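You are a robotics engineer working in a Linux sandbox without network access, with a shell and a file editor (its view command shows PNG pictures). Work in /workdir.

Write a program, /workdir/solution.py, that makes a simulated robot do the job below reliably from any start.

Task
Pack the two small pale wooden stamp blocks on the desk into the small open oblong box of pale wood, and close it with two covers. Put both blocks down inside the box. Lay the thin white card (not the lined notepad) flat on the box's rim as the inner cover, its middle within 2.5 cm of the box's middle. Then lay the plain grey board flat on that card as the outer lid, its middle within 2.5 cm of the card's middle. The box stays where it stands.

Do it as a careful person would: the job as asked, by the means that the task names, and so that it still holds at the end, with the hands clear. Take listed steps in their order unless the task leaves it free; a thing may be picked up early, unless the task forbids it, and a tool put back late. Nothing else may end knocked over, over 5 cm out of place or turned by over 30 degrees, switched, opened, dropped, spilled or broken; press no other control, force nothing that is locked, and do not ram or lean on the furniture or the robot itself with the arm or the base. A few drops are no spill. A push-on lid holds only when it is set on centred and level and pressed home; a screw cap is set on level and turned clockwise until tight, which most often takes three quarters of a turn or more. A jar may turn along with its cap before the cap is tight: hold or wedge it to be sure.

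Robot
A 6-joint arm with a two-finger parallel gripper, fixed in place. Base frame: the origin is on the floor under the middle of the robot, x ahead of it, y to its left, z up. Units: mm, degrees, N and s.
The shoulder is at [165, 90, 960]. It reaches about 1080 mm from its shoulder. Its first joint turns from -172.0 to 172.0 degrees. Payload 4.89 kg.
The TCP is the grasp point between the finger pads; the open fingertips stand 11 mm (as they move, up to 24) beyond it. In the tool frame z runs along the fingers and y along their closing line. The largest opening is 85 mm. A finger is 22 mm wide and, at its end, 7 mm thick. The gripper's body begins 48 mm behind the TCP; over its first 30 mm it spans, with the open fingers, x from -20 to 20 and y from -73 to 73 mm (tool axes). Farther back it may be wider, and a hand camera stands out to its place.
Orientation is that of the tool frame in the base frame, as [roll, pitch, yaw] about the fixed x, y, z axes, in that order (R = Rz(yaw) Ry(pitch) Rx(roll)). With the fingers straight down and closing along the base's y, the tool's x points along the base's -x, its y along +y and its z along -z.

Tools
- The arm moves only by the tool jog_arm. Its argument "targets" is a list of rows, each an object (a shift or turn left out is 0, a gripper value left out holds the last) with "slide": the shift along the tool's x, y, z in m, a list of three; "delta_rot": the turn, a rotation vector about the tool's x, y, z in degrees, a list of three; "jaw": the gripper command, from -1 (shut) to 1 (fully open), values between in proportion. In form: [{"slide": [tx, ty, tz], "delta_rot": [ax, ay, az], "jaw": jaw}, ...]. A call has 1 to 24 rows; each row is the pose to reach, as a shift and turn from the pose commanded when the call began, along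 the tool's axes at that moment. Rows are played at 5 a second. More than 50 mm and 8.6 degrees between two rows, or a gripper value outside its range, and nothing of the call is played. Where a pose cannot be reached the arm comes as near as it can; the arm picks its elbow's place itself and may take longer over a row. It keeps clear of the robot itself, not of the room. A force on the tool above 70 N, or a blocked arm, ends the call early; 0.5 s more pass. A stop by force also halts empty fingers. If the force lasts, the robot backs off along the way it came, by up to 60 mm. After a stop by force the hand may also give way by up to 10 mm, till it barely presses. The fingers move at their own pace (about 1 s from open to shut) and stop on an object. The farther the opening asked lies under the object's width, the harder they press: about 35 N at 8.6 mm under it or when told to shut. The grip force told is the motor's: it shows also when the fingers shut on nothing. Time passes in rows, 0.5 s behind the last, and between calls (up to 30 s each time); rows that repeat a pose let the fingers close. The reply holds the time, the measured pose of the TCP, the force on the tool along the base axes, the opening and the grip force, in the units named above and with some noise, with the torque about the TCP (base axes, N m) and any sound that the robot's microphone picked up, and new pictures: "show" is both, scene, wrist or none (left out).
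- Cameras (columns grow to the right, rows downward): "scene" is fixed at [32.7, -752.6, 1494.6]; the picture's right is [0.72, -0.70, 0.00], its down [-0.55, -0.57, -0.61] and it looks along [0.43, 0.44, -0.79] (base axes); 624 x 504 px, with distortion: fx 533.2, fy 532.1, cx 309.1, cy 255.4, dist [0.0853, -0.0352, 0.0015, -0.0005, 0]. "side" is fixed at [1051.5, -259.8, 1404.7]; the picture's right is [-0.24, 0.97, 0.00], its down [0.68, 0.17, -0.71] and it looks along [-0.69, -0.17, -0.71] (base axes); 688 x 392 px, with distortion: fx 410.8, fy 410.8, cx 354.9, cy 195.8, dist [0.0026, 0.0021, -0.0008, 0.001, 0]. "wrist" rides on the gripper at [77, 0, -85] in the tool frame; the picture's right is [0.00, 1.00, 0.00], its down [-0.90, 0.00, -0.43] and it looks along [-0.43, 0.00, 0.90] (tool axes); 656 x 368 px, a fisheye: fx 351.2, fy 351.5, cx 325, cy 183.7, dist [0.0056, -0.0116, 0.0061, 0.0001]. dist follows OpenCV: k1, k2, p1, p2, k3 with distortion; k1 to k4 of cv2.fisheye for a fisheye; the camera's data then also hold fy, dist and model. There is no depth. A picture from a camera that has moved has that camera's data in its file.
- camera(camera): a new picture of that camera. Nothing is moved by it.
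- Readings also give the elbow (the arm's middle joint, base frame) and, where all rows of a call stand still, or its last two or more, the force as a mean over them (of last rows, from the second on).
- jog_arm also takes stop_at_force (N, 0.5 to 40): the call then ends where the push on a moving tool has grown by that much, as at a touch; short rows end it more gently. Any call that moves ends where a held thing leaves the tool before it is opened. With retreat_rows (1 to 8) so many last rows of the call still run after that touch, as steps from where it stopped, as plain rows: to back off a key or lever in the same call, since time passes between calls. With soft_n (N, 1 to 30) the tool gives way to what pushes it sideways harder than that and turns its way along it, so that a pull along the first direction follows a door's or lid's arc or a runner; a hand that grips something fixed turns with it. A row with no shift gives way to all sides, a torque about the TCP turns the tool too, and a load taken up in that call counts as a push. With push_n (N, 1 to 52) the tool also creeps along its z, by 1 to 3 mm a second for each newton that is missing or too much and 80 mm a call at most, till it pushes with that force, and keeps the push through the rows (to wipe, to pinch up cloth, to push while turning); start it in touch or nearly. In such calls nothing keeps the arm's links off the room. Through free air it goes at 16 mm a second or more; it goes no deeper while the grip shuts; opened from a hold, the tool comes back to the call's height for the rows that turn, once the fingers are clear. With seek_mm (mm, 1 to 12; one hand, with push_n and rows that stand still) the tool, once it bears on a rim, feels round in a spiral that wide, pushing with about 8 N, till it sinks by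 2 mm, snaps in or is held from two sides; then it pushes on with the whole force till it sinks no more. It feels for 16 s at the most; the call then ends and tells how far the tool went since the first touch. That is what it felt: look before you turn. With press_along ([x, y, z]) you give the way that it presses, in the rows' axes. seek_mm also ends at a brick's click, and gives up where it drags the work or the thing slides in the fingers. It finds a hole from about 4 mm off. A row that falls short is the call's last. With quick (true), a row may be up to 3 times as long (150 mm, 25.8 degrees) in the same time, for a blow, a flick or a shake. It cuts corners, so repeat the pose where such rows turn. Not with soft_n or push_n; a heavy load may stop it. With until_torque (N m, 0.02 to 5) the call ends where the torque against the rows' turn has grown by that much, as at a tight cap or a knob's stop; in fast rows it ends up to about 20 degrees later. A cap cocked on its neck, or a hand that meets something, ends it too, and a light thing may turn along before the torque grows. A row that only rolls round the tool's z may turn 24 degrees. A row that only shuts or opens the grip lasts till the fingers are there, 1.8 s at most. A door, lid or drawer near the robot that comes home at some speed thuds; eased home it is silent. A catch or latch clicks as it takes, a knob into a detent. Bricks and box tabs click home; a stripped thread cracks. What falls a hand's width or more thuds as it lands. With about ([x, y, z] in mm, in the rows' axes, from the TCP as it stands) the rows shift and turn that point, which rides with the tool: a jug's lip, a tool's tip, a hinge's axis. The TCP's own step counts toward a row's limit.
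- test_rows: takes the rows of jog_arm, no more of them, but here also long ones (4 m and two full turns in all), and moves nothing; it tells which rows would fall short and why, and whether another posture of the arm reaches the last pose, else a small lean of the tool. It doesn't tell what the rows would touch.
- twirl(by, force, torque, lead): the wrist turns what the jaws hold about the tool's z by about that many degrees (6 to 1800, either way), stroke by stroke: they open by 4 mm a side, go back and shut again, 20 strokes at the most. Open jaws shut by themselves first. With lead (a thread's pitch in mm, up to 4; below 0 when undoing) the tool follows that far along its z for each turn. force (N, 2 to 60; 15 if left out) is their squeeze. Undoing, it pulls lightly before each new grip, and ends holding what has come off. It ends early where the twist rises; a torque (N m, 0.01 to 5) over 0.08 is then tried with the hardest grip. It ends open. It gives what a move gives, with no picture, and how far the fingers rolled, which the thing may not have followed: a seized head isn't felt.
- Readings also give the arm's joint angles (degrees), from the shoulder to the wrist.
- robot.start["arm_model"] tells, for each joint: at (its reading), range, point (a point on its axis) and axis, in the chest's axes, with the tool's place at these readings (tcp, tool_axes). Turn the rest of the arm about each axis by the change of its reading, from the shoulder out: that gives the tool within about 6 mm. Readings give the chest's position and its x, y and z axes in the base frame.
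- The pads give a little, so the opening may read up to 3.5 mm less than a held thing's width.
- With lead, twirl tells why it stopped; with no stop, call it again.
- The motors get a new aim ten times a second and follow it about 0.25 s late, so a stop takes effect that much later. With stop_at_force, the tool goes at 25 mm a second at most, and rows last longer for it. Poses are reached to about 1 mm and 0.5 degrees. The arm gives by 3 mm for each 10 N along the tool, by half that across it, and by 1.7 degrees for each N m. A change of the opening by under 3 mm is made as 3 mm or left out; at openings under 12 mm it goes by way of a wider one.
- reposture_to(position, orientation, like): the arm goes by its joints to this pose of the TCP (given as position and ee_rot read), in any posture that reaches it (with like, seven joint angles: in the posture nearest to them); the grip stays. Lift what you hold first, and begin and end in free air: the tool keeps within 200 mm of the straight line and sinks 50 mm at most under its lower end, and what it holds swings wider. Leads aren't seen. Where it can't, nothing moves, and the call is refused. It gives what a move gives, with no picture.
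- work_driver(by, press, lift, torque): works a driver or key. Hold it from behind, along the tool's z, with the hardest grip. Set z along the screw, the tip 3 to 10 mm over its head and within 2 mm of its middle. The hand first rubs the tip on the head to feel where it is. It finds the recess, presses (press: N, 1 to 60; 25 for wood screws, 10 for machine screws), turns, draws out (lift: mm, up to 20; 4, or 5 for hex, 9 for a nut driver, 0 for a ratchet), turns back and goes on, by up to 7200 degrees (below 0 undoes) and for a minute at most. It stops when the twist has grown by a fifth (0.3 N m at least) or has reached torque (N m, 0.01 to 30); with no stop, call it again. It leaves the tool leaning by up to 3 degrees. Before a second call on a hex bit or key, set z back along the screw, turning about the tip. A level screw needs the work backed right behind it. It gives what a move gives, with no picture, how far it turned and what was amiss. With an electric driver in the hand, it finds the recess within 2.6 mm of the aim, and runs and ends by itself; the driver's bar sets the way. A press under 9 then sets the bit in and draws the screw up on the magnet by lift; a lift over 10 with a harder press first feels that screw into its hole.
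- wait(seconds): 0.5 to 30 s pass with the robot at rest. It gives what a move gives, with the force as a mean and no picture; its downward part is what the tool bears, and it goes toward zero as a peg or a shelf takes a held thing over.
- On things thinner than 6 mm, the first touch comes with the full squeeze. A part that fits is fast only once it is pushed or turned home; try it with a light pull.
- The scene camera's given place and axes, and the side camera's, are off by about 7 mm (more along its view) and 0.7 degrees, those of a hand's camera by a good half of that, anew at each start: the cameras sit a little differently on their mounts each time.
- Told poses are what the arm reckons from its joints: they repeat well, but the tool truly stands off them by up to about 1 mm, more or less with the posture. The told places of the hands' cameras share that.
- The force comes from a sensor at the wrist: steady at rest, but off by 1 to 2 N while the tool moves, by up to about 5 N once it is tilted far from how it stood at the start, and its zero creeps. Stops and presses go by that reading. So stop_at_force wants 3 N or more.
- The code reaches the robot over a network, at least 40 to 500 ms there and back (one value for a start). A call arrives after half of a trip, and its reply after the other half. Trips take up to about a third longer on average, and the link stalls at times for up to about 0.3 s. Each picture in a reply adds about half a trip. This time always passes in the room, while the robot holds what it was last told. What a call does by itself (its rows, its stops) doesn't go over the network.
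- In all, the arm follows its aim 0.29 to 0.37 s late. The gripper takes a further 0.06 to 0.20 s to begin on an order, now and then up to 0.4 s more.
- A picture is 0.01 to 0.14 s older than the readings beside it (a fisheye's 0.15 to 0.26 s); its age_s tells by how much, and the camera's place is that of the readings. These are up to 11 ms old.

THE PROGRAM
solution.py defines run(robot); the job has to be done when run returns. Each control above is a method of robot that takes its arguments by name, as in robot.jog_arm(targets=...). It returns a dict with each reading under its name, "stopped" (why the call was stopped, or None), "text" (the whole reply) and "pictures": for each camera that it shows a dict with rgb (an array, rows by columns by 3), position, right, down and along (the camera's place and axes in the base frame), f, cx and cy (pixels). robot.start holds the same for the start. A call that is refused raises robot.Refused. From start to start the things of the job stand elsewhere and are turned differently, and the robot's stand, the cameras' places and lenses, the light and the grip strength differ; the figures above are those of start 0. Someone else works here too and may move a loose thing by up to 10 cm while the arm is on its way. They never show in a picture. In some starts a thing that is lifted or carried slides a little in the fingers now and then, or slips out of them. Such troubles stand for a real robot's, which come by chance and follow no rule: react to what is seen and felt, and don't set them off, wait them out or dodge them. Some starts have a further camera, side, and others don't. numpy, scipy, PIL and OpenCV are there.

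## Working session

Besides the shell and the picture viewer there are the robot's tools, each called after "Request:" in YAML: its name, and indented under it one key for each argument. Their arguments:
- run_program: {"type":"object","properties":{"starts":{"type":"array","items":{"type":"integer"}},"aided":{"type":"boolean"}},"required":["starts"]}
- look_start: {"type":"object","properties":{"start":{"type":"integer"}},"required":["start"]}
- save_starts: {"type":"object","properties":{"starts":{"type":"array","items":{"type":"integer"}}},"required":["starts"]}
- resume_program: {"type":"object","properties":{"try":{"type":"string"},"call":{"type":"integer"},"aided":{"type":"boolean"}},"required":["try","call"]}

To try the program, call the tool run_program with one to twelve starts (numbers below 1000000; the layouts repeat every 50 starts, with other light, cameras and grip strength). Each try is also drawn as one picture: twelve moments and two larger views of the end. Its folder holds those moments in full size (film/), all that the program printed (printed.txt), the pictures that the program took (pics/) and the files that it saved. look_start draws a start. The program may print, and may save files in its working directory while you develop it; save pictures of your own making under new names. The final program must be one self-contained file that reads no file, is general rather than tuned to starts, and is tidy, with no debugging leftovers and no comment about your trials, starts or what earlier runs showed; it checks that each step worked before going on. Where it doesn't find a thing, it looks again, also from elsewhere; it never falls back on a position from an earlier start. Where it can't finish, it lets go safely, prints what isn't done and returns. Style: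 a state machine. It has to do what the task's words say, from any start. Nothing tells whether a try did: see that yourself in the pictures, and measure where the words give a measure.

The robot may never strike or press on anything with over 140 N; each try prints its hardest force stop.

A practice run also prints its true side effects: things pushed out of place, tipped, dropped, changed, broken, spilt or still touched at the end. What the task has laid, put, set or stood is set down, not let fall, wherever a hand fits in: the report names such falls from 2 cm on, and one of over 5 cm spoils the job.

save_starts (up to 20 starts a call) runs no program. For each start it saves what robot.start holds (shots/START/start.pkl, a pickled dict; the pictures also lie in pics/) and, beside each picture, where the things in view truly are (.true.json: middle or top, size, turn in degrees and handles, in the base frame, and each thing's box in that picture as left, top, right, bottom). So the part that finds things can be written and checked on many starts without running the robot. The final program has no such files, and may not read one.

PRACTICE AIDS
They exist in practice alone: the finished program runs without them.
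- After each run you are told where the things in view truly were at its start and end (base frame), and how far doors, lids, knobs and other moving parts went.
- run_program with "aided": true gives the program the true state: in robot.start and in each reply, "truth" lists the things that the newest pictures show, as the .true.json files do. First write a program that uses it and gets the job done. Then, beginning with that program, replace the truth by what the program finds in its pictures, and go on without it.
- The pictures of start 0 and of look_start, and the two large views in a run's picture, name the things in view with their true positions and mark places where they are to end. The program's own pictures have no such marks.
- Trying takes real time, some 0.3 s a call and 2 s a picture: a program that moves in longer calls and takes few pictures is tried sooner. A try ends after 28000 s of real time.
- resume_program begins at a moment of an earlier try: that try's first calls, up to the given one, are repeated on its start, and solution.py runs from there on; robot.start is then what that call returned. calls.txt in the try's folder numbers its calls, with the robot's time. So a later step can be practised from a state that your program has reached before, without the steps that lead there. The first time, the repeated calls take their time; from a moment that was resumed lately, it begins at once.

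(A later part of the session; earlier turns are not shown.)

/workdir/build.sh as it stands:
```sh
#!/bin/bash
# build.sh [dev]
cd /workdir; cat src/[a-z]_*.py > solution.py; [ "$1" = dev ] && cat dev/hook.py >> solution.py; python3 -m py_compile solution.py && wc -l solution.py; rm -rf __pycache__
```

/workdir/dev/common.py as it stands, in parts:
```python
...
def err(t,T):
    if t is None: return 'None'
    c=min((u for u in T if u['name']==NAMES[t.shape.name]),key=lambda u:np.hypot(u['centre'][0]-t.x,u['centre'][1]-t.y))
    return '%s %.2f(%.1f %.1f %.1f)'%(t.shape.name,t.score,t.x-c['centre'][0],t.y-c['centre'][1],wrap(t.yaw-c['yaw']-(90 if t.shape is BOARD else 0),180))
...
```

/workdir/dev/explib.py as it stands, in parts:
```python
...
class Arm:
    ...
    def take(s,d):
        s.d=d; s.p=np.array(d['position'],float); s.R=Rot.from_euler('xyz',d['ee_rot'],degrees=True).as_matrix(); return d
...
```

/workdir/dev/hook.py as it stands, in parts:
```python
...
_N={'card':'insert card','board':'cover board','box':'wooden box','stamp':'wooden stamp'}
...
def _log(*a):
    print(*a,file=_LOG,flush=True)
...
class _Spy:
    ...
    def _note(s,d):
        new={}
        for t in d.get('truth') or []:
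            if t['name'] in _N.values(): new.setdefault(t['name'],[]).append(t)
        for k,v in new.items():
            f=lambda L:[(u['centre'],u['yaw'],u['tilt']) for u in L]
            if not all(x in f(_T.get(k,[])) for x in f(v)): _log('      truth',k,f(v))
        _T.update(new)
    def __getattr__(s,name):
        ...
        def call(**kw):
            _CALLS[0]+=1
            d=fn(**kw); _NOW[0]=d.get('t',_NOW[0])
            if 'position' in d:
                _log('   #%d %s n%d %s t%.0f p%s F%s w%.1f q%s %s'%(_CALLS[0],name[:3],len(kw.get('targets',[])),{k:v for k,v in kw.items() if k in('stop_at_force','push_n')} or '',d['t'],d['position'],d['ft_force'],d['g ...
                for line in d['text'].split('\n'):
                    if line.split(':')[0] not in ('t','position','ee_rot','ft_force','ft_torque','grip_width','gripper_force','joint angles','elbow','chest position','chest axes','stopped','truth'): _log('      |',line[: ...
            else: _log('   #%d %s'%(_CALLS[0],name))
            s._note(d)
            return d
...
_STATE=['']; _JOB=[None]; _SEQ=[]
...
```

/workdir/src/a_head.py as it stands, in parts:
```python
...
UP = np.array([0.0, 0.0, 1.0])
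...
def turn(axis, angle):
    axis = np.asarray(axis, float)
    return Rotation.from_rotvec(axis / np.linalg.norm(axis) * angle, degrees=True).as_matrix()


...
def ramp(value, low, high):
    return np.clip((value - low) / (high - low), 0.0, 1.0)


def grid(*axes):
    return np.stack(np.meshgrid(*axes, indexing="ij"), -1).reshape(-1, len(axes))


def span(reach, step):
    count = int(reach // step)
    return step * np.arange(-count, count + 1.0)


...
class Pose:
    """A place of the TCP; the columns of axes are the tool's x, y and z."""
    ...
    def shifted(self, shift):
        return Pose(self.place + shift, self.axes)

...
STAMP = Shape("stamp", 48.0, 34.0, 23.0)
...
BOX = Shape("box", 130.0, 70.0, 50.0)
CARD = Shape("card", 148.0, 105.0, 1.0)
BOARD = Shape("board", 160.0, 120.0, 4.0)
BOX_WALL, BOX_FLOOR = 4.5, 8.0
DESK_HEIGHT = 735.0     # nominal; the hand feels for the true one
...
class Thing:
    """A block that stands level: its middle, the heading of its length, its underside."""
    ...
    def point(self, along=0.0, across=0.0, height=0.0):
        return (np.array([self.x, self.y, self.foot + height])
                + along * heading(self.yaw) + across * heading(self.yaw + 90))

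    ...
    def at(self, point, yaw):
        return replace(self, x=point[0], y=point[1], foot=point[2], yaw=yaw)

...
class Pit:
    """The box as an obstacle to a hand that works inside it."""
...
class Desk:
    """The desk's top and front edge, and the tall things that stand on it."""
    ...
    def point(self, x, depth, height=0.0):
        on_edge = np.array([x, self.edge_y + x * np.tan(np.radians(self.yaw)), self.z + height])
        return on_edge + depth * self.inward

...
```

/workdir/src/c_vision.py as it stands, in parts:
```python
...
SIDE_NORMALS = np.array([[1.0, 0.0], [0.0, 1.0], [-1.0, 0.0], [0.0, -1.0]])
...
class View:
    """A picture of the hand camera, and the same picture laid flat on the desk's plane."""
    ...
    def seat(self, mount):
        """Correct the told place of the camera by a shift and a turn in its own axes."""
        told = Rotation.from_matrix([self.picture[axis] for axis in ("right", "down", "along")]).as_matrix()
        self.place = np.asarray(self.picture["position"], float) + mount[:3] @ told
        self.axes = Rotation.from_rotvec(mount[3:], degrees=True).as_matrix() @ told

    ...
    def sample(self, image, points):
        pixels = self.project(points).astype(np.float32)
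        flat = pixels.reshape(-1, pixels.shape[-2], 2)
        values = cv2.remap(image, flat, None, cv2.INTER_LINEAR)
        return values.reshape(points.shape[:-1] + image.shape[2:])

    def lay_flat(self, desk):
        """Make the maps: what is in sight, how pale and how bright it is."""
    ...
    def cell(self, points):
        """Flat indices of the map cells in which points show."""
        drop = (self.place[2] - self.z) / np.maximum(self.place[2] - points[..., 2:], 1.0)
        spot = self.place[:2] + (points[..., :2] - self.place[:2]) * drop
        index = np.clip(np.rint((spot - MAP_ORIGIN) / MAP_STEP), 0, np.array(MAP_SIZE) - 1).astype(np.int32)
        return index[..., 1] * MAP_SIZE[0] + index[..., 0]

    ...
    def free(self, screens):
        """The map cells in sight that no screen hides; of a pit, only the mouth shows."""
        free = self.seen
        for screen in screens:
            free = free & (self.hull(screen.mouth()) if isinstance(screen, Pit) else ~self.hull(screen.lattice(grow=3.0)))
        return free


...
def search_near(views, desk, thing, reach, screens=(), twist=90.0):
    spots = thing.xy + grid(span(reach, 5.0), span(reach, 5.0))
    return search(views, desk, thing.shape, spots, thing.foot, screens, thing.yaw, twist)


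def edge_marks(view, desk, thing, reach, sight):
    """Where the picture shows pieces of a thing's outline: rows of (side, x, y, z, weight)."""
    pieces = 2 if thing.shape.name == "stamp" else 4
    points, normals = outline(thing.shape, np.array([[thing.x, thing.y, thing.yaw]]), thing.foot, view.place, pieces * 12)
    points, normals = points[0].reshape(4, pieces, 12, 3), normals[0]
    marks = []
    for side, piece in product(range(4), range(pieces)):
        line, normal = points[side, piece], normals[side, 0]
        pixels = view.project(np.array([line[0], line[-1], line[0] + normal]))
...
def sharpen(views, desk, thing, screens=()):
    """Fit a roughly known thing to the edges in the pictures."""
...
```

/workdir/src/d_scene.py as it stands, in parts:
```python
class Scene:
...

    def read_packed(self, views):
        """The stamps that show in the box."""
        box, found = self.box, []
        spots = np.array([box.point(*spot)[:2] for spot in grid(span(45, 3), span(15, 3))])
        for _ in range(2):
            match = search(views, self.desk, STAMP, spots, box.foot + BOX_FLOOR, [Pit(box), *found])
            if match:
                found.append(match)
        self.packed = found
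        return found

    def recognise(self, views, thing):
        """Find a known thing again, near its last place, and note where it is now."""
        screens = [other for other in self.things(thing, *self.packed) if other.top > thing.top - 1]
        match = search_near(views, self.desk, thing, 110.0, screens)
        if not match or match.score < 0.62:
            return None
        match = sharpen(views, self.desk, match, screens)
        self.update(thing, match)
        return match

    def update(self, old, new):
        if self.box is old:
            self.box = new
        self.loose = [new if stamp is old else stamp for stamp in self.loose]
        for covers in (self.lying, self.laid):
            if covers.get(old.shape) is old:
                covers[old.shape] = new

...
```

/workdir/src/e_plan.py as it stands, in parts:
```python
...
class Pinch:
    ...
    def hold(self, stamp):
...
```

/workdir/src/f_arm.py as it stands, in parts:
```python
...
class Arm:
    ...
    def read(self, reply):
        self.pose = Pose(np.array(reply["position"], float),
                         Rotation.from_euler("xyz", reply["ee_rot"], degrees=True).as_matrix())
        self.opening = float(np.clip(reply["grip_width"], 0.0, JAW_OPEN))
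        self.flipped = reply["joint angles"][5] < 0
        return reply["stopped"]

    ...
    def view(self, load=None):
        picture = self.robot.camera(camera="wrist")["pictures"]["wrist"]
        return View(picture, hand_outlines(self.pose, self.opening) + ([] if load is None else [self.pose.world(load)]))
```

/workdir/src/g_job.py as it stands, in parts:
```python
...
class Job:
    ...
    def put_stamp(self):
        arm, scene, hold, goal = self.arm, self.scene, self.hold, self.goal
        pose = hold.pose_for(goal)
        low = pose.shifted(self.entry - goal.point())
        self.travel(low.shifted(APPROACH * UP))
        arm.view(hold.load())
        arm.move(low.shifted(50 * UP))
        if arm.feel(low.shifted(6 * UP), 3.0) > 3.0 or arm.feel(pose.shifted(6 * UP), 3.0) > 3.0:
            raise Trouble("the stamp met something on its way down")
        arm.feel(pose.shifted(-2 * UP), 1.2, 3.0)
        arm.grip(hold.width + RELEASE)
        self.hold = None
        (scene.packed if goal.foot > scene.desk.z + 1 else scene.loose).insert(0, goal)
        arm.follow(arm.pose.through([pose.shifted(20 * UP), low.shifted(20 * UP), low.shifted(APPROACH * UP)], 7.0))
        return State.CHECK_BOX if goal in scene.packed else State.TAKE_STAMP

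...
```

View /workdir/v/a.png

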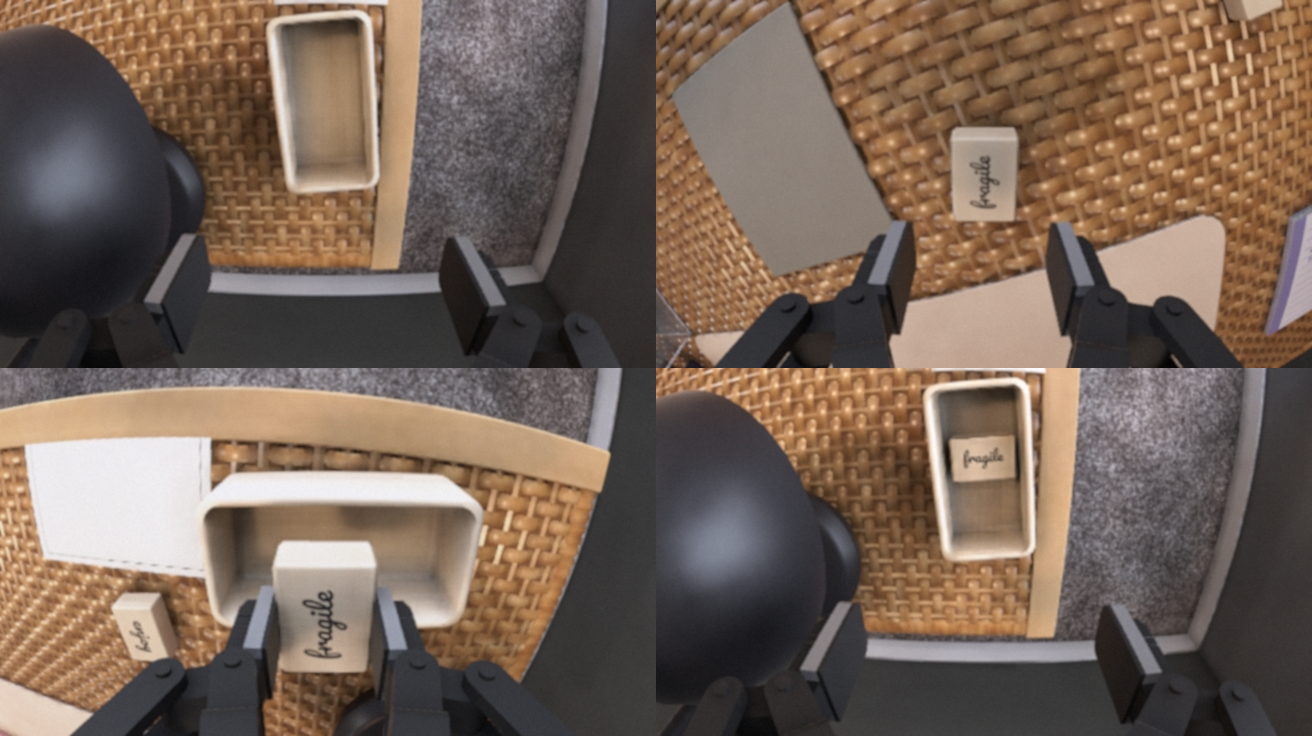

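```bash
cd /workdir && python3 - <<'E'
import re
def sub(f,a,b,n=1):
    s=open(f).read(); assert s.count(a)>=1,(f,a); open(f,'w').write(s.replace(a,b) if n==0 else s.replace(a,b,n))
sub('src/a_head.py','BOX_WALL, BOX_FLOOR = 4.5, 8.0','BOX_WALL, BOX_FLOOR = 4.5, 5.0')
sub('src/c_vision.py','def edge_marks(','''def find_packed(view, box):
    """The stamps in the box, best first: their tops are lighter than its shaded inside and bear lettering."""
    light = np.log(view.rgb[..., 1] + 10)
    plain = cv2.morphologyEx(light, cv2.MORPH_CLOSE, np.ones((7, 7)))
    ink, mouth = cv2.blur(ramp(plain - light, 0.08, 0.3).astype(np.float32), (3, 3)), view.free([Pit(box)])
    corner = np.array([STAMP.length, STAMP.width]) / 2
    poses = grid(span(45, 1.5), span(15, 1.5), np.arange(0.0, 180.0, 5.0))
    spins = Rotation.from_euler("z", poses[:, 2:], degrees=True).as_matrix()[:, :2, :2]
    fits = (np.abs(poses[:, :2]) + np.abs(spins) @ corner < np.array([BOX.length, BOX.width]) / 2 - 2).all(1)
    poses, spins = poses[fits], spins[fits]

    def on_top(spots):
        local = np.einsum("pij,sj->psi", spins, spots.reshape(-1, 2)) + poses[:, None, :2]
        return box.point(height=BOX_FLOOR + STAMP.height) + local @ turn(UP, box.yaw).T[:2]

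    normals = SIDE_NORMALS[:, None]
    sides = normals * corner + normals[..., ::-1] * (corner - 6) * np.linspace(-1, 1, 7)[:, None]
    inner, outer = on_top(sides - 2.0 * normals), on_top(sides + 2.0 * normals)
    usable = mouth.take(view.cell(outer))
    steps = ramp(view.sample(light, inner) - view.sample(light, outer), 0.0, 0.2)
    lettering = view.sample(ink, on_top(grid(span(15, 3), span(4, 2)))).mean(1)
    scores = 0.6 * (steps * usable).sum(1) / np.maximum(usable.sum(1), 14) + 0.4 * ramp(lettering, 0.05, 0.35)
    found = []
    for _ in range(2):
        best = scores.argmax()
        stamp = Thing(STAMP, 0, 0, 0, 0, float(scores[best]))
        found.append(stamp.at(box.point(*poses[best, :2], BOX_FLOOR), box.yaw + poses[best, 2]))
        scores = np.where(np.abs(poses[:, 0] - poses[best, 0]) < STAMP.width - 4, 0, scores)
    return found


def edge_marks(''')
s=open('src/d_scene.py').read()
a=s.index('    def read_packed'); b=s.index('    def recognise')
s=s[:a]+'''    def read_packed(self, views):
        """The stamps that show in the box."""
        self.packed = [stamp for stamp in find_packed(views[0], self.box) if stamp.score > 0.6]
        return self.packed

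'''+s[b:]
open('src/d_scene.py','w').write(s)
sub('src/g_job.py','pose.shifted(-2 * UP), 1.2','pose.shifted(-3 * UP), 1.2')
# dev hook: compact log, events
sub('dev/hook.py',"'stopped','truth'): _log(","'stopped','truth','mean force',\"joints allow a turn about the tool's z of\") and not line.startswith('stopped in'): _log(")
sub('dev/hook.py',"d['stopped'] or ''))","(d['stopped'] or '')[:60]))")
sub('dev/hook.py',"            if not all(x in f(_T.get(k,[])) for x in f(v)): _log('      truth',k,f(v))",
"""            ch=[x for x in f(v) if x not in f(_T.get(k,[]))]
            job=_JOB[0]; hold=job and job.hold
            if hold and _N[hold.thing.shape.name]==k and 'position' in d:
                P=Pose(np.array(d['position']),Rotation.from_euler('xyz',d['ee_rot'],degrees=True).as_matrix())
                u=min(f(v),key=lambda x:np.linalg.norm(P.place-x[0])); loc=P.local(np.array(u[0]))
                if _H.get('h') is not hold: _H.update(h=hold,loc=hold.pose.local(hold.thing.point(height=hold.thing.shape.height/2)),n=0)
                if np.linalg.norm(loc-_H['loc'])>(2.5 if _H['n'] else 5): _log('** SLID',k,_STATE[0],'#',_CALLS[0],(loc-_H['loc']).round(1),u)
                _H.update(loc=loc,n=1); ch=[x for x in ch if x!=u]
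            for x in ch:
                old=min(f(_ALL.get(k,[])) or [x],key=lambda o:np.linalg.norm(np.subtract(o[0],x[0]))); dist=np.linalg.norm(np.subtract(old[0],x[0]))
                mine=(_STATE[0]=='slide_cover' and 'position' in d and np.linalg.norm(np.subtract(d['position'],x[0]))<95) or _STATE[0]=='make_room' or (k=='wooden stamp' and dist>115)
                _log('** MOVED' if dist>6 and not mine else '      truth',k,x,*(['from',old,_STATE[0],'#',_CALLS[0]] if dist>6 and not mine else []))
            _ALL[k]=v if len(v)>=len(_ALL.get(k,[])) else v+[max(_ALL[k],key=lambda o:np.linalg.norm(np.subtract(o['centre'],v[0]['centre'])))]""")
sub('dev/hook.py',"_T={};","_T={}; _ALL={}; _H={};")
E
cat > dev/runs.py <<'E'
# helpers for offline tests on saved views
exec(open('dev/common.py').read())
def load(run):
    out=[]
    for v in pickle.load(open(f'runs/{run}/views.pkl','rb')):
        w=View(v['picture'],v['parts']); d=Desk(**v['desk']); w.seat(v['mount'])
        out.append((v,w,d))
    return out
def true_things(v):
    return [u for L in v['truth'].values() for u in L]
SH={'card':CARD,'board':BOARD,'box':BOX,'stamp':STAMP}
def known(v): return [Thing(SH[n],x,y,yaw,foot) for n,x,y,yaw,foot in v['things']]
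E
cat > dev/b1.py <<'E'
exec(open('dev/runs.py').read())
for run in sys.argv[1:]:
    run=run.strip('/').split('/')[-1]
    for v,w,d in load(run):
        if v['state']=='check_box':
            w.lay_flat(d); box=known(v)[0]; box=sharpen([w],d,search_near([w],d,box,20) or box); t=time.time()
            n=sum(np.hypot(u['centre'][0]-box.x,u['centre'][1]-box.y)<55 for u in v['truth'].get('wooden stamp',[]))
            print(run,v['call'],n,[err(s,true_things(v)) if i<n else '%.2f'%s.score for i,s in enumerate(find_packed(w,box))])
E
python3 dev/b1.py 007_start0; ./build.sh dev
```

```text
007_start0 23 0 ['0.30', '0.25']
007_start0 41 1 ['stamp 1.00(0.4 -4.0 0.2)', '0.26']
1520 solution.py
```

Request:
run_program:
  starts: [1,2,3,4,5,6,7,8]
  aided: true

```text
start 1: the program ran to its end; ended at 325 s after 118 calls; force stops 0; side effects: none; picture: runs/008_start1/film.png
truly, at the start (base frame, mm): wooden stamp middle [311.0, -586.0, 746.0], turned -11.0 degrees; wooden box middle [738.0, -441.0, 760.0], turned 5.0 degrees; wooden stamp middle [200.0, -543.0, 746.0], turned -1.0 degrees; insert card middle [403.0, -480.0, 735.0], turned 0.0 degrees; cane desk top top [50.0, -695.0, 735.0], turned 0.0 degrees; cover board middle [218.0, -432.0, 737.0], turned 0.0 degrees; file folder middle [-82.0, -544.0, 987.0], turned -3.0 degrees; file folder middle [-98.0, -549.0, 984.0], turned -3.0 degrees; spiral notebook middle [-114.0, -553.0, 977.0], turned -3.0 degrees; sketchbook middle [-130.0, -559.0, 962.0], turned -3.0 degrees; journal middle [-146.0, -559.0, 962.0], turned -3.0 degrees; planner middle [-172.0, -557.0, 959.0], turned -3.0 degrees
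truly, at the end (base frame, mm): wooden stamp middle [700.0, -442.0, 751.0], turned -86.0 degrees; wooden box middle [738.0, -441.0, 760.0], turned 5.0 degrees; wooden stamp middle [759.0, -440.0, 751.0], turned -85.0 degrees; insert card middle [736.0, -435.0, 785.0], turned 9.0 degrees; cane desk top top [50.0, -695.0, 735.0], turned 0.0 degrees; cover board middle [735.0, -430.0, 788.0], turned 8.0 degrees; desk lamp shade middle [636.0, -594.0, 923.0], turned to -0.0 degrees (shut 0.0, open 50.0)
truly, parts that move: desk lamp shade turns from 0 (shut) to 50 (open) degrees: -0 at the start, -0 to -0 on the way, -0 at the end; desk lamp button slides from 0 (shut) to 2 (open) mm: -0 at the start, -0 to -0 on the way, -0 at the end; keyboard delete key slides from 0 (shut) to 2 (open) mm: -0 at the start, -0 to -0 on the way, -0 at the end; keyboard dash key slides from 0 (shut) to 2 (open) mm: -0 at the start, -0 to -0 on the way, -0 at the end; keyboard zero key slides from 0 (shut) to 2 (open) mm: -0 at the start, -0 to -0 on the way, -0 at the end; keyboard enter key slides from 0 (shut) to 2 (open) mm: -0 at the start, -0 to -0 on the way, -0 at the end; keyboard p key slides from 0 (shut) to 2 (open) mm: -0 at the start, -0 to -0 on the way, -0 at the end; keyboard nine key slides from 0 (shut) to 2 (open) mm: -0 at the start, -0 to -0 on the way, -0 at the end
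done
MD CB TS PS CB MR CB TS PS CB SC SC TC LC CC SC SC TC LC CC | t 325 calls 118 pics 25 real 596

start 2: the program ran to its end; ended at 501 s after 161 calls; force stops 0; side effects: none; picture: runs/008_start2/film.png
truly, at the start (base frame, mm): wooden stamp middle [565.0, -605.0, 746.0], turned 39.0 degrees; wooden box middle [731.0, -528.0, 760.0], turned 5.0 degrees; wooden stamp middle [481.0, -652.0, 746.0], turned 0.0 degrees; insert card middle [528.0, -510.0, 735.0], turned 0.0 degrees; cane desk top top [150.0, -745.0, 735.0], turned 0.0 degrees; cover board middle [393.0, -593.0, 737.0], turned 0.0 degrees; file folder middle [18.0, -594.0, 987.0], turned -3.0 degrees; file folder middle [2.0, -599.0, 984.0], turned -3.0 degrees; journal middle [-46.0, -609.0, 962.0], turned -3.0 degrees; planner middle [-72.0, -607.0, 959.0], turned -3.0 degrees; acrylic file sorter middle [-115.0, -585.0, 862.0], turned -3.0 degrees; file folder middle [-145.0, -588.0, 987.0], turned -3.0 degrees; acrylic file sorter drawer middle [-115.0, -590.0, 764.0], slid to 0.0 (shut 0.0, open 150.0); small box middle [-61.0, -666.0, 758.0], turned -2.0 degrees; spiral notebook middle [-175.0, -587.0, 973.0], turned -3.0 degrees; ring binder middle [-196.0, -586.0, 977.0], turned -3.0 degrees
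truly, at the end (base frame, mm): wooden stamp middle [725.0, -531.0, 751.0], turned -85.0 degrees; wooden box middle [731.0, -528.0, 760.0], turned 5.0 degrees; wooden stamp middle [481.0, -652.0, 746.0], turned 0.0 degrees; insert card middle [528.0, -510.0, 735.0], turned 0.0 degrees; cane desk top top [150.0, -745.0, 735.0], turned 0.0 degrees; cover board middle [393.0, -593.0, 737.0], turned 0.0 degrees; desk lamp shade middle [736.0, -644.0, 923.0], turned to -0.0 degrees (shut 0.0, open 50.0)
truly, parts that move: acrylic file sorter drawer slides from 0 (shut) to 150 (open) mm: 0 at the start, 0 to 0 on the way, 0 at the end; desk lamp shade turns from 0 (shut) to 50 (open) degrees: -0 at the start, -0 to -0 on the way, -0 at the end; keyboard delete key slides from 0 (shut) to 2 (open) mm: -0 at the start, -0 to -0 on the way, -0 at the end; keyboard zero key slides from 0 (shut) to 2 (open) mm: -0 at the start, -0 to -0 on the way, -0 at the end; keyboard nine key slides from 0 (shut) to 2 (open) mm: -0 at the start, -0 to -0 on the way, -0 at the end; keyboard eight key slides from 0 (shut) to 2 (open) mm: -0 at the start, -0 to -0 on the way, -0 at the end; desk lamp button slides from 0 (shut) to 2 (open) mm: -0 at the start, -0 to -0 on the way, -0 at the end; keyboard dash key slides from 0 (shut) to 2 (open) mm: -0 at the start, -0 to -0 on the way, -0 at the end
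MAKE_ROOM: the fingers cannot get into the box
MAKE_ROOM: the fingers cannot get into the box
MAKE_ROOM: the fingers cannot get into the box
MAKE_ROOM: the fingers cannot get into the box
MAKE_ROOM: the fingers cannot get into the box
MAKE_ROOM: the fingers cannot get into the box
MAKE_ROOM: the fingers cannot get into the box
MAKE_ROOM: the fingers cannot get into the box
MAKE_ROOM: the fingers cannot get into the box
MAKE_ROOM: the fingers cannot get into the box
MAKE_ROOM: the fingers cannot get into the box
not done
MD CB TS PS CB MR R S CB MR R S CB MR R S CB MR R S CB MR R S CB MR R S CB MR R S CB MR R S CB MR R S CB MR R S CB MR R S | t 501 calls 161 pics 66 real 951

start 3: the program ran to its end; ended at 391 s after 153 calls; force stops 0; side effects: none; picture: runs/008_start3/film.png
truly, at the start (base frame, mm): wooden stamp middle [680.0, -604.0, 746.0], turned 143.0 degrees; wooden box middle [733.0, -498.0, 760.0], turned 5.0 degrees; wooden stamp middle [420.0, -607.0, 746.0], turned 150.0 degrees; insert card middle [502.0, -468.0, 735.0], turned 0.0 degrees; cane desk top top [150.0, -745.0, 735.0], turned 0.0 degrees; cover board middle [255.0, -498.0, 737.0], turned 0.0 degrees; file folder middle [2.0, -599.0, 984.0], turned -3.0 degrees; file folder middle [18.0, -594.0, 987.0], turned -3.0 degrees; spiral notebook middle [-14.0, -603.0, 977.0], turned -3.0 degrees; sketchbook middle [-30.0, -609.0, 962.0], turned -3.0 degrees; journal middle [-46.0, -609.0, 962.0], turned -3.0 degrees; planner middle [-72.0, -607.0, 959.0], turned -3.0 degrees; book middle [-96.0, -621.0, 942.0], turned -3.0 degrees; book middle [-120.0, -620.0, 944.0], turned -3.0 degrees; file folder middle [-145.0, -588.0, 987.0], turned -3.0 degrees; padded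 envelope middle [-160.0, -588.0, 984.0], turned -3.0 degrees
truly, at the end (base frame, mm): wooden stamp middle [752.0, -495.0, 751.0], turned 95.0 degrees; wooden box middle [733.0, -498.0, 760.0], turned 5.0 degrees; wooden stamp middle [695.0, -503.0, 751.0], turned 94.0 degrees; insert card middle [733.0, -493.0, 785.0], turned 5.0 degrees; cane desk top top [150.0, -745.0, 735.0], turned 0.0 degrees; cover board middle [734.0, -489.0, 788.0], turned 5.0 degrees; desk lamp shade middle [736.0, -644.0, 923.0], turned to -0.0 degrees (shut 0.0, open 50.0)
truly, parts that move: desk lamp shade turns from 0 (shut) to 50 (open) degrees: -0 at the start, -0 to -0 on the way, -0 at the end; desk lamp button slides from 0 (shut) to 2 (open) mm: -0 at the start, -0 to -0 on the way, -0 at the end; keyboard delete key slides from 0 (shut) to 2 (open) mm: -0 at the start, -0 to -0 on the way, -0 at the end; keyboard dash key slides from 0 (shut) to 2 (open) mm: -0 at the start, -0 to -0 on the way, -0 at the end; keyboard zero key slides from 0 (shut) to 2 (open) mm: -0 at the start, -0 to -0 on the way, -0 at the end; keyboard enter key slides from 0 (shut) to 2 (open) mm: -0 at the start, -0 to -0 on the way, -0 at the end; keyboard p key slides from 0 (shut) to 2 (open) mm: -0 at the start, -0 to -0 on the way, -0 at the end; keyboard nine key slides from 0 (shut) to 2 (open) mm: -0 at the start, -0 to -0 on the way, -0 at the end
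TAKE_STAMP: the fingers did not close on the stamp
done
MD CB TS R S CB TS PS CB MR CB TS PS TS PS CB SC SC TC LC CC SC SC TC LC CC | t 392 calls 153 pics 35 real 734

start 4: the program ran to its end; ended at 446 s after 160 calls; force stops 0; side effects: none; picture: runs/008_start4/film.png
truly, at the start (base frame, mm): wooden stamp middle [439.0, -564.0, 746.0], turned 5.0 degrees; wooden box middle [722.0, -527.0, 760.0], turned 5.0 degrees; wooden stamp middle [512.0, -440.0, 746.0], turned -156.0 degrees; insert card middle [318.0, -565.0, 735.0], turned 0.0 degrees; cane desk top top [100.0, -745.0, 735.0], turned 0.0 degrees; cover board middle [109.0, -567.0, 737.0], turned 0.0 degrees; desk lamp shade middle [686.0, -644.0, 923.0], turned to -0.0 degrees (shut 0.0, open 50.0); file folder middle [-32.0, -594.0, 987.0], turned -3.0 degrees; file folder middle [-48.0, -599.0, 984.0], turned -3.0 degrees; spiral notebook middle [-64.0, -603.0, 977.0], turned -3.0 degrees
truly, at the end (base frame, mm): wooden stamp middle [715.0, -531.0, 751.0], turned -85.0 degrees; wooden box middle [722.0, -527.0, 760.0], turned 5.0 degrees; wooden stamp middle [512.0, -440.0, 746.0], turned -156.0 degrees; insert card middle [318.0, -565.0, 735.0], turned 0.0 degrees; cane desk top top [100.0, -745.0, 735.0], turned 0.0 degrees; cover board middle [109.0, -567.0, 737.0], turned 0.0 degrees; desk lamp shade middle [686.0, -644.0, 923.0], turned to -0.0 degrees (shut 0.0, open 50.0)
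truly, parts that move: desk lamp shade turns from 0 (shut) to 50 (open) degrees: -0 at the start, -0 to -0 on the way, -0 at the end; desk lamp button slides from 0 (shut) to 2 (open) mm: -0 at the start, -0 to -0 on the way, -0 at the end; keyboard delete key slides from 0 (shut) to 2 (open) mm: -0 at the start, -0 to -0 on the way, -0 at the end; keyboard dash key slides from 0 (shut) to 2 (open) mm: -0 at the start, -0 to -0 on the way, -0 at the end; keyboard zero key slides from 0 (shut) to 2 (open) mm: -0 at the start, -0 to -0 on the way, -0 at the end; keyboard enter key slides from 0 (shut) to 2 (open) mm: -0 at the start, -0 to -0 on the way, -0 at the end; keyboard p key slides from 0 (shut) to 2 (open) mm: -0 at the start, -0 to -0 on the way, -0 at the end; keyboard nine key slides from 0 (shut) to 2 (open) mm: -0 at the start, -0 to -0 on the way, -0 at the end
MAKE_ROOM: the fingers cannot get into the box
MAKE_ROOM: the fingers cannot get into the box
MAKE_ROOM: the fingers cannot get into the box
MAKE_ROOM: the fingers cannot get into the box
MAKE_ROOM: the fingers cannot get into the box
MAKE_ROOM: the fingers cannot get into the box
MAKE_ROOM: the fingers cannot get into the box
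MAKE_ROOM: the fingers cannot get into the box
MAKE_ROOM: the fingers cannot get into the box
MAKE_ROOM: the fingers cannot get into the box
MAKE_ROOM: the fingers cannot get into the box
not done
MD CB TS PS CB MR R S CB MR R S CB MR R S CB MR R S CB MR R S CB MR R S CB MR R S CB MR R S CB MR R S CB MR R S CB MR R S | t 446 calls 160 pics 66 real 893

start 5: the program ran to its end; ended at 421 s after 167 calls; force stops 0; side effects: none; picture: runs/008_start5/film.png
truly, at the start (base frame, mm): wooden stamp middle [404.0, -596.0, 746.0], turned -105.0 degrees; wooden box middle [695.0, -537.0, 760.0], turned 5.0 degrees; wooden stamp middle [273.0, -670.0, 746.0], turned -52.0 degrees; insert card middle [450.0, -516.0, 735.0], turned 0.0 degrees; cane desk top top [50.0, -795.0, 735.0], turned 0.0 degrees; cover board middle [130.0, -595.0, 737.0], turned 0.0 degrees; file folder middle [-82.0, -644.0, 987.0], turned -3.0 degrees; file folder middle [-98.0, -649.0, 984.0], turned -3.0 degrees; spiral notebook middle [-114.0, -653.0, 977.0], turned -3.0 degrees; sketchbook middle [-130.0, -659.0, 962.0], turned -3.0 degrees; journal middle [-146.0, -659.0, 962.0], turned -3.0 degrees; planner middle [-172.0, -657.0, 959.0], turned -3.0 degrees; acrylic file sorter middle [-215.0, -635.0, 862.0], turned -3.0 degrees; book middle [-220.0, -670.0, 944.0], turned -3.0 degrees; file folder middle [-245.0, -638.0, 987.0], turned -3.0 degrees; padded envelope middle [-260.0, -638.0, 984.0], turned -3.0 degrees
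truly, at the end (base frame, mm): wooden stamp middle [718.0, -535.0, 751.0], turned -85.0 degrees; wooden box middle [695.0, -537.0, 760.0], turned 5.0 degrees; wooden stamp middle [661.0, -539.0, 751.0], turned -86.0 degrees; insert card middle [696.0, -531.0, 785.0], turned 5.0 degrees; cover board middle [365.0, -517.0, 737.0], turned -39.0 degrees; desk lamp shade middle [636.0, -694.0, 923.0], turned to -0.0 degrees (shut 0.0, open 50.0)
truly, parts that move: desk lamp shade turns from 0 (shut) to 50 (open) degrees: -0 at the start, -0 to -0 on the way, -0 at the end; desk lamp button slides from 0 (shut) to 2 (open) mm: -0 at the start, -0 to -0 on the way, -0 at the end; keyboard delete key slides from 0 (shut) to 2 (open) mm: -0 at the start, -0 to -0 on the way, -0 at the end; keyboard zero key slides from 0 (shut) to 2 (open) mm: -0 at the start, -0 to -0 on the way, -0 at the end; keyboard dash key slides from 0 (shut) to 2 (open) mm: -0 at the start, -0 to -0 on the way, -0 at the end; keyboard nine key slides from 0 (shut) to 2 (open) mm: -0 at the start, -0 to -0 on the way, -0 at the end; keyboard p key slides from 0 (shut) to 2 (open) mm: -0 at the start, -0 to -0 on the way, -0 at the end; keyboard enter key slides from 0 (shut) to 2 (open) mm: -0 at the start, -0 to -0 on the way, -0 at the end
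not done
MD CB TS TS PS CB MR CB TS PS CB SC SC TC LC CC SC SC SC SC SC SC SC SC SC SC | t 421 calls 167 pics 33 real 782

start 6: the program ran to its end; ended at 573 s after 177 calls; force stops 0; side effects: none; picture: runs/008_start6/film.png
truly, at the start (base frame, mm): wooden stamp middle [480.0, -542.0, 746.0], turned -5.0 degrees; wooden box middle [841.0, -527.0, 760.0], turned 5.0 degrees; wooden stamp middle [282.0, -644.0, 746.0], turned -97.0 degrees; insert card middle [659.0, -512.0, 735.0], turned 0.0 degrees; cane desk top top [150.0, -745.0, 735.0], turned 0.0 degrees; cover board middle [161.0, -517.0, 737.0], turned 0.0 degrees; file folder middle [18.0, -594.0, 987.0], turned -3.0 degrees; file folder middle [2.0, -599.0, 984.0], turned -3.0 degrees; spiral notebook middle [-14.0, -603.0, 977.0], turned -3.0 degrees; journal middle [-46.0, -609.0, 962.0], turned -3.0 degrees; planner middle [-72.0, -607.0, 959.0], turned -3.0 degrees; book middle [-120.0, -620.0, 944.0], turned -3.0 degrees; file folder middle [-145.0, -588.0, 987.0], turned -3.0 degrees; padded envelope middle [-160.0, -588.0, 984.0], turned -3.0 degrees; acrylic file sorter middle [-115.0, -585.0, 862.0], turned -3.0 degrees; spiral notebook middle [-175.0, -587.0, 973.0], turned -3.0 degrees
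truly, at the end (base frame, mm): wooden stamp middle [835.0, -528.0, 751.0], turned 95.0 degrees; wooden box middle [841.0, -528.0, 760.0], turned 5.0 degrees; wooden stamp middle [282.0, -644.0, 746.0], turned -97.0 degrees; insert card middle [659.0, -512.0, 735.0], turned 0.0 degrees; cane desk top top [150.0, -745.0, 735.0], turned 0.0 degrees; cover board middle [161.0, -517.0, 737.0], turned 0.0 degrees; desk lamp shade middle [732.0, -650.0, 923.0], turned to -0.0 degrees (shut 0.0, open 50.0)
truly, parts that move: desk lamp shade turns from 0 (shut) to 50 (open) degrees: -0 at the start, -0 to -0 on the way, -0 at the end; keyboard delete key slides from 0 (shut) to 2 (open) mm: -0 at the start, -0 to -0 on the way, -0 at the end; keyboard zero key slides from 0 (shut) to 2 (open) mm: -0 at the start, -0 to -0 on the way, -0 at the end; keyboard dash key slides from 0 (shut) to 2 (open) mm: -0 at the start, -0 to -0 on the way, -0 at the end; keyboard nine key slides from 0 (shut) to 2 (open) mm: -0 at the start, -0 to -0 on the way, -0 at the end; desk lamp button slides from 0 (shut) to 2 (open) mm: -0 at the start, -0 to -0 on the way, -0 at the end; keyboard enter key slides from 0 (shut) to 2 (open) mm: -0 at the start, -0 to -0 on the way, -0 at the end; keyboard p key slides from 0 (shut) to 2 (open) mm: -0 at the start, -0 to -0 on the way, -0 at the end
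PUT_STAMP: the stamp met something on its way down
MAKE_ROOM: the fingers cannot get into the box
MAKE_ROOM: the fingers cannot get into the box
MAKE_ROOM: the fingers cannot get into the box
MAKE_ROOM: the fingers cannot get into the box
MAKE_ROOM: the fingers cannot get into the box
MAKE_ROOM: the fingers cannot get into the box
MAKE_ROOM: the fingers cannot get into the box
MAKE_ROOM: the fingers cannot get into the box
MAKE_ROOM: the fingers cannot get into the box
MAKE_ROOM: the fingers cannot get into the box
not done
MD CB TS PS R S CB TS PS CB MR R S CB MR R S CB MR R S CB MR R S CB MR R S CB MR R S CB MR R S CB MR R S CB MR R S CB MR R S | t 573 calls 177 pics 69 real 1092

start 7: the program ran to its end; ended at 536 s after 160 calls; force stops 0; side effects: none; picture: runs/008_start7/film.png
truly, at the start (base frame, mm): wooden stamp middle [357.0, -665.0, 746.0], turned 106.0 degrees; wooden box middle [667.0, -577.0, 760.0], turned 5.0 degrees; wooden stamp middle [478.0, -675.0, 746.0], turned 130.0 degrees; insert card middle [468.0, -558.0, 735.0], turned 0.0 degrees; cane desk top top [100.0, -795.0, 735.0], turned 0.0 degrees; cover board middle [172.0, -558.0, 737.0], turned 0.0 degrees; desk lamp shade middle [686.0, -694.0, 923.0], turned to -0.0 degrees (shut 0.0, open 50.0); file folder middle [-32.0, -644.0, 987.0], turned -3.0 degrees; file folder middle [-48.0, -649.0, 984.0], turned -3.0 degrees; spiral notebook middle [-64.0, -653.0, 977.0], turned -3.0 degrees; journal middle [-96.0, -659.0, 962.0], turned -3.0 degrees
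truly, at the end (base frame, mm): wooden stamp middle [357.0, -665.0, 746.0], turned 106.0 degrees; wooden box middle [667.0, -577.0, 760.0], turned 5.0 degrees; wooden stamp middle [674.0, -576.0, 751.0], turned 95.0 degrees; insert card middle [468.0, -558.0, 735.0], turned 0.0 degrees; cane desk top top [100.0, -795.0, 735.0], turned 0.0 degrees; cover board middle [172.0, -558.0, 737.0], turned 0.0 degrees; desk lamp shade middle [686.0, -694.0, 923.0], turned to -0.0 degrees (shut 0.0, open 50.0)
truly, parts that move: desk lamp shade turns from 0 (shut) to 50 (open) degrees: -0 at the start, -0 to -0 on the way, -0 at the end; desk lamp button slides from 0 (shut) to 2 (open) mm: -0 at the start, -0 to -0 on the way, -0 at the end; keyboard delete key slides from 0 (shut) to 2 (open) mm: -0 at the start, -0 to -0 on the way, -0 at the end; keyboard zero key slides from 0 (shut) to 2 (open) mm: -0 at the start, -0 to -0 on the way, -0 at the end; keyboard dash key slides from 0 (shut) to 2 (open) mm: -0 at the start, -0 to -0 on the way, -0 at the end; keyboard nine key slides from 0 (shut) to 2 (open) mm: -0 at the start, -0 to -0 on the way, -0 at the end; keyboard enter key slides from 0 (shut) to 2 (open) mm: -0 at the start, -0 to -0 on the way, -0 at the end; keyboard p key slides from 0 (shut) to 2 (open) mm: -0 at the start, -0 to -0 on the way, -0 at the end
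MAKE_ROOM: the fingers cannot get into the box
MAKE_ROOM: the fingers cannot get into the box
MAKE_ROOM: the fingers cannot get into the box
MAKE_ROOM: the fingers cannot get into the box
MAKE_ROOM: the fingers cannot get into the box
MAKE_ROOM: the fingers cannot get into the box
MAKE_ROOM: the fingers cannot get into the box
MAKE_ROOM: the fingers cannot get into the box
MAKE_ROOM: the fingers cannot get into the box
MAKE_ROOM: the fingers cannot get into the box
MAKE_ROOM: the fingers cannot get into the box
not done
MD CB TS PS CB MR R S CB MR R S CB MR R S CB MR R S CB MR R S CB MR R S CB MR R S CB MR R S CB MR R S CB MR R S CB MR R S | t 535 calls 160 pics 66 real 1026

start 8: the program ran to its end; ended at 500 s after 160 calls; force stops 0; side effects: none; picture: runs/008_start8/film.png
truly, at the start (base frame, mm): wooden stamp middle [569.0, -535.0, 746.0], turned 84.0 degrees; wooden box middle [670.0, -529.0, 760.0], turned 5.0 degrees; wooden stamp middle [423.0, -616.0, 746.0], turned 141.0 degrees; insert card middle [482.0, -455.0, 735.0], turned 0.0 degrees; cane desk top top [50.0, -745.0, 735.0], turned 0.0 degrees; cover board middle [229.0, -499.0, 737.0], turned 0.0 degrees; file folder middle [-82.0, -594.0, 987.0], turned -3.0 degrees; file folder middle [-98.0, -599.0, 984.0], turned -3.0 degrees; spiral notebook middle [-114.0, -603.0, 977.0], turned -3.0 degrees; journal middle [-146.0, -609.0, 962.0], turned -3.0 degrees; keyboard delete key middle [176.0, -889.0, 754.0], slid to -0.0 (shut 0.0, open 2.0); desk mat middle [190.0, -885.0, 736.0], turned -1.0 degrees; keyboard zero key middle [131.0, -890.0, 754.0], slid to -0.0 (shut 0.0, open 2.0); keyboard nine key middle [107.0, -890.0, 754.0], slid to -0.0 (shut 0.0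, open 2.0); keyboard dash key middle [177.0, -910.0, 754.0], slid to -0.0 (shut 0.0, open 2.0); keyboard eight key middle [84.0, -890.0, 754.0], slid to -0.0 (shut 0.0, open 2.0)
truly, at the end (base frame, mm): wooden stamp middle [569.0, -535.0, 746.0], turned 84.0 degrees; wooden box middle [670.0, -529.0, 760.0], turned 5.0 degrees; wooden stamp middle [663.0, -533.0, 751.0], turned 95.0 degrees; insert card middle [482.0, -455.0, 735.0], turned 0.0 degrees; cane desk top top [50.0, -745.0, 735.0], turned 0.0 degrees; cover board middle [229.0, -499.0, 737.0], turned 0.0 degrees; desk lamp shade middle [636.0, -644.0, 923.0], turned to -0.0 degrees (shut 0.0, open 50.0)
truly, parts that move: keyboard delete key slides from 0 (shut) to 2 (open) mm: -0 at the start, -0 to -0 on the way, -0 at the end; keyboard zero key slides from 0 (shut) to 2 (open) mm: -0 at the start, -0 to -0 on the way, -0 at the end; keyboard nine key slides from 0 (shut) to 2 (open) mm: -0 at the start, -0 to -0 on the way, -0 at the end; keyboard dash key slides from 0 (shut) to 2 (open) mm: -0 at the start, -0 to -0 on the way, -0 at the end; keyboard eight key slides from 0 (shut) to 2 (open) mm: -0 at the start, -0 to -0 on the way, -0 at the end; desk lamp shade turns from 0 (shut) to 50 (open) degrees: -0 at the start, -0 to -0 on the way, -0 at the end; desk lamp button slides from 0 (shut) to 2 (open) mm: -0 at the start, -0 to -0 on the way, -0 at the end; keyboard p key slides from 0 (shut) to 2 (open) mm: -0 at the start, -0 to -0 on the way, -0 at the end
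MAKE_ROOM: the fingers cannot get into the box
MAKE_ROOM: the fingers cannot get into the box
MAKE_ROOM: the fingers cannot get into the box
MAKE_ROOM: the fingers cannot get into the box
MAKE_ROOM: the fingers cannot get into the box
MAKE_ROOM: the fingers cannot get into the box
MAKE_ROOM: the fingers cannot get into the box
MAKE_ROOM: the fingers cannot get into the box
MAKE_ROOM: the fingers cannot get into the box
MAKE_ROOM: the fingers cannot get into the box
MAKE_ROOM: the fingers cannot get into the box
not done
MD CB TS PS CB MR R S CB MR R S CB MR R S CB MR R S CB MR R S CB MR R S CB MR R S CB MR R S CB MR R S CB MR R S CB MR R S | t 500 calls 160 pics 66 real 943
```

```bash
cd /workdir; grep -h -H '^\*\*' runs/008_*/log.txt | cut -c6-220; echo; for s in 2 4 7 8; do grep -m3 -E 'desk Desk|packed stamp' runs/008_start$s/log.txt | cut -c1-230; done; echo; awk '/== take_stamp/{c++} c==1' runs/008_start3/log.txt | head -22 | cut -c1-200; echo;  awk '/== put_stamp/{c++} c==1' runs/008_start6/log.txt | head -22 | cut -c1-200
```

```text
008_start3/log.txt:** MOVED wooden stamp ([335.0, -643.0, 746.0], 148.0, 0) from ([420.0, -607.0, 746.0], 150.0, 0) take_stamp # 28
008_start3/log.txt:** SLID wooden stamp put_stamp # 94 [ 0.8 -0.5  3.1] ([752.0, -495.0, 798.0], 95.0, 2)
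008_start4/log.txt:** SLID wooden stamp put_stamp # 31 [ 1.  -0.8  2.6] ([716.0, -532.0, 812.0], -85.0, 0)
008_start5/log.txt:** MOVED wooden stamp ([329.0, -662.0, 746.0], -56.0, 0) from ([273.0, -670.0, 746.0], -52.0, 0) take_stamp # 25
008_start6/log.txt:** SLID wooden stamp take_stamp # 30 [-1.7  0.   6.9] ([495.0, -542.0, 801.0], -6.0, 2)
008_start6/log.txt:** SLID wooden stamp put_stamp # 31 [-0.1 -0.8  3.1] ([835.0, -525.0, 807.0], 95.0, 3)

  desk Desk(z=735.0, edge_y=np.float64(-409.60216248101614), yaw=np.float64(-0.11190199739847469), sorter_x=40.0, shade=array([ 734.03907854, -644.02744675]), foot=array([ 809.03907854, -668.02744675])) [ 0.9 -2.7  1.4  0.3 -0.1 -
  packed stamp@(723,-528,739,y95) s1.00 e(-1.6 3.2 -0.1)
  packed stamp@(723,-528,739,y95) s1.00 e(-1.8 3.3 -0.2)
  desk Desk(z=735.0, edge_y=np.float64(-411.15159386754283), yaw=np.float64(0.0242743000315906), sorter_x=-8.0, shade=array([ 685.09998528, -645.36263214]), foot=array([ 760.09998528, -667.86263214])) [-3.5 -2.4  8.2  0.1  0.3 -0.
  packed stamp@(715,-528,740,y95) s0.90 e(0.0 3.1 -0.1)
  packed stamp@(714,-528,740,y95) s0.85 e(-1.4 2.9 -0.0)
  desk Desk(z=735.0, edge_y=np.float64(-459.35761789926454), yaw=np.float64(-0.2057678136502661), sorter_x=-8.0, shade=array([ 688.68117947, -694.30544233]), foot=array([ 760.68117947, -718.30544233])) [4.6 0.5 3.9 0.1 0.  0.4]
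  packed stamp@(673,-574,740,y95) s1.00 e(-0.9 2.1 0.1)
  packed stamp@(673,-574,740,y95) s1.00 e(-0.8 2.0 0.1)
  desk Desk(z=735.0, edge_y=np.float64(-410.0260212460791), yaw=np.float64(-0.022031403713836894), sorter_x=-60.0, shade=array([ 635.41232932, -644.26979042]), foot=array([ 708.91232932, -668.26979042])) [-3.3 -0.   1.6  0.  -0.  
  packed stamp@(661,-529,739,y95) s0.97 e(-1.9 4.0 0.1)
  packed stamp@(661,-529,739,y95) s0.94 e(-2.0 4.1 -0.1)

== take_stamp call 22 t 66.7
   #23 jog n13  t71 p[419.2, -638.8, 868.4] F[0.4, 0.2, 0.5] w85.1 q[-71, 39, 77, 116, 90, 19] 
   #24 camera
  recognise stamp stamp@(420,-607,735,y-30) s1.00 e(0.1 -0.1 -0.2)
   plan_stamp (Pinch(quarter=2, skew=0, lean=8, shift=0, play=16), 'stamp@(727,-499,740,y-85) s1.00 e(47.1 105.4 -47.9)')
   #25 jog n12  t76 p[411.0, -602.3, 832.1] F[-0.5, -0.5, 0.3] w49.9 q[-72, 35, 92, 134, 84, -42] 
   #26 camera
  recognise stamp stamp@(421,-608,735,y-29) s1.00 e(0.6 -0.8 0.8)
   #27 jog n2  t78 p[413.6, -603.6, 817.5] F[-0.2, 0.1, 0.5] w49.9 q[-72, 37, 92, 135, 84, -42] 
   #28 jog n14 {'stop_at_force': 4.0} t81 p[418.9, -606.7, 767.3] F[-0.9, 0.3, 0.6] w49.9 q[-72, 42, 92, 140, 84, -43] 
** MOVED wooden stamp ([335.0, -643.0, 746.0], 148.0, 0) from ([420.0, -607.0, 746.0], 150.0, 0) take_stamp # 28
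   #29 jog n2  t84 p[418.9, -606.7, 767.3] F[-1.2, 0.3, 0.7] w0.0 q[-72, 42, 92, 140, 84, -43] 
   #30 jog n2  t85 p[418.9, -606.7, 767.3] F[-1.0, 0.5, 0.9] w49.7 q[-72, 42, 92, 140, 84, -43] 
!! Trouble('the fingers did not close on the stamp')
== recover call 30 t 85.4
   #31 jog n11 {'stop_at_force': 15.0} t88 p[419.3, -606.7, 817.8] F[-0.5, 0.9, 0.3] w49.7 q[-72, 37, 91, 135, 84, -43] 
== survey call 31 t 88.3
   #32 jog n14  t92 p[301.6, -398.4, 1164.7] F[-0.1, -0.4, 0.4] w85.1 q[-75, -6, 92, 86, 90, 14] 
   #33 jog n2  t94 p[300.2, -400.7, 1164.8] F[-0.7, 0.6, 0.4] w85.1 q[-75, -5, 92, 86, 90, 14] 
   #34 camera
   #35 jog n8  t96 p[560.4, -439.5, 1110.5] F[-1.2, 0.9, 0.4] w85.1 q[-56, 21, 69, 89, 79, 83] 
   #36 camera

== put_stamp call 30 t 95.9
   #31 jog n19  t101 p[833.8, -521.8, 839.0] F[0.7, 0.6, 0.3] w34.0 q[-39, 69, 27, 107, 99, -135] 
** SLID wooden stamp put_stamp # 31 [-0.1 -0.8  3.1] ([835.0, -525.0, 807.0], 95.0, 3)
   #32 camera
   #33 jog n2  t103 p[834.6, -523.8, 822.1] F[0.9, 0.1, 0.1] w34.0 q[-39, 71, 27, 108, 100, -135] 
   #34 jog n16 {'stop_at_force': 4.0} t107 p[834.3, -523.7, 784.8] F[0.0, 0.4, -0.1] w34.0 q[-39, 73, 28, 111, 99, -135] stopped in row 16: the force on the tool changed by as much 
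      truth wooden box ([841.0, -528.0, 760.0], 5.0, 0)
!! Trouble('the stamp met something on its way down')
== recover call 34 t 106.6
   #35 jog n4 {'stop_at_force': 15.0} t108 p[834.3, -523.5, 799.7] F[0.0, -0.1, 0.1] w34.0 q[-39, 72, 28, 110, 99, -135] 
   #36 jog n20  t113 p[483.0, -539.6, 833.2] F[0.2, 0.1, -1.0] w34.0 q[-59, 40, 79, 112, 101, -52] 
   #37 jog n18 {'stop_at_force': 4.0} t117 p[482.7, -540.3, 779.9] F[0.0, -0.9, -0.6] w34.0 q[-59, 44, 81, 117, 101, -52] stopped in row 16: the force on the tool changed by as much 
   #38 jog n2  t119 p[482.8, -540.4, 780.3] F[-0.1, -1.3, -0.5] w46.0 q[-59, 44, 81, 117, 101, -52] 
   #39 jog n12 {'stop_at_force': 15.0} t122 p[482.7, -540.2, 830.5] F[0.0, 0.0, -1.0] w46.0 q[-59, 41, 79, 112, 101, -52] 
== survey call 39 t 122.4
   #40 jog n15  t127 p[299.0, -401.1, 1164.8] F[0.8, -0.4, -1.1] w84.8 q[-76, -5, 92, 86, 89, 14] 
   #41 jog n2  t128 p[299.3, -400.1, 1165.0] F[0.4, -0.4, -0.5] w84.8 q[-75, -6, 92, 86, 90, 14] 
   #42 camera
   #43 jog n8  t131 p[560.9, -438.2, 1108.6] F[-0.1, -0.4, -0.3] w84.8 q[-56, 21, 69, 89, 80, 83] 
   #44 camera
   #45 jog n8  t134 p[379.2, -550.5, 1130.5] F[0.1, -0.4, -0.4] w84.8 q[-73, 22, 63, 77, 87, 16] 
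   #46 camera
```

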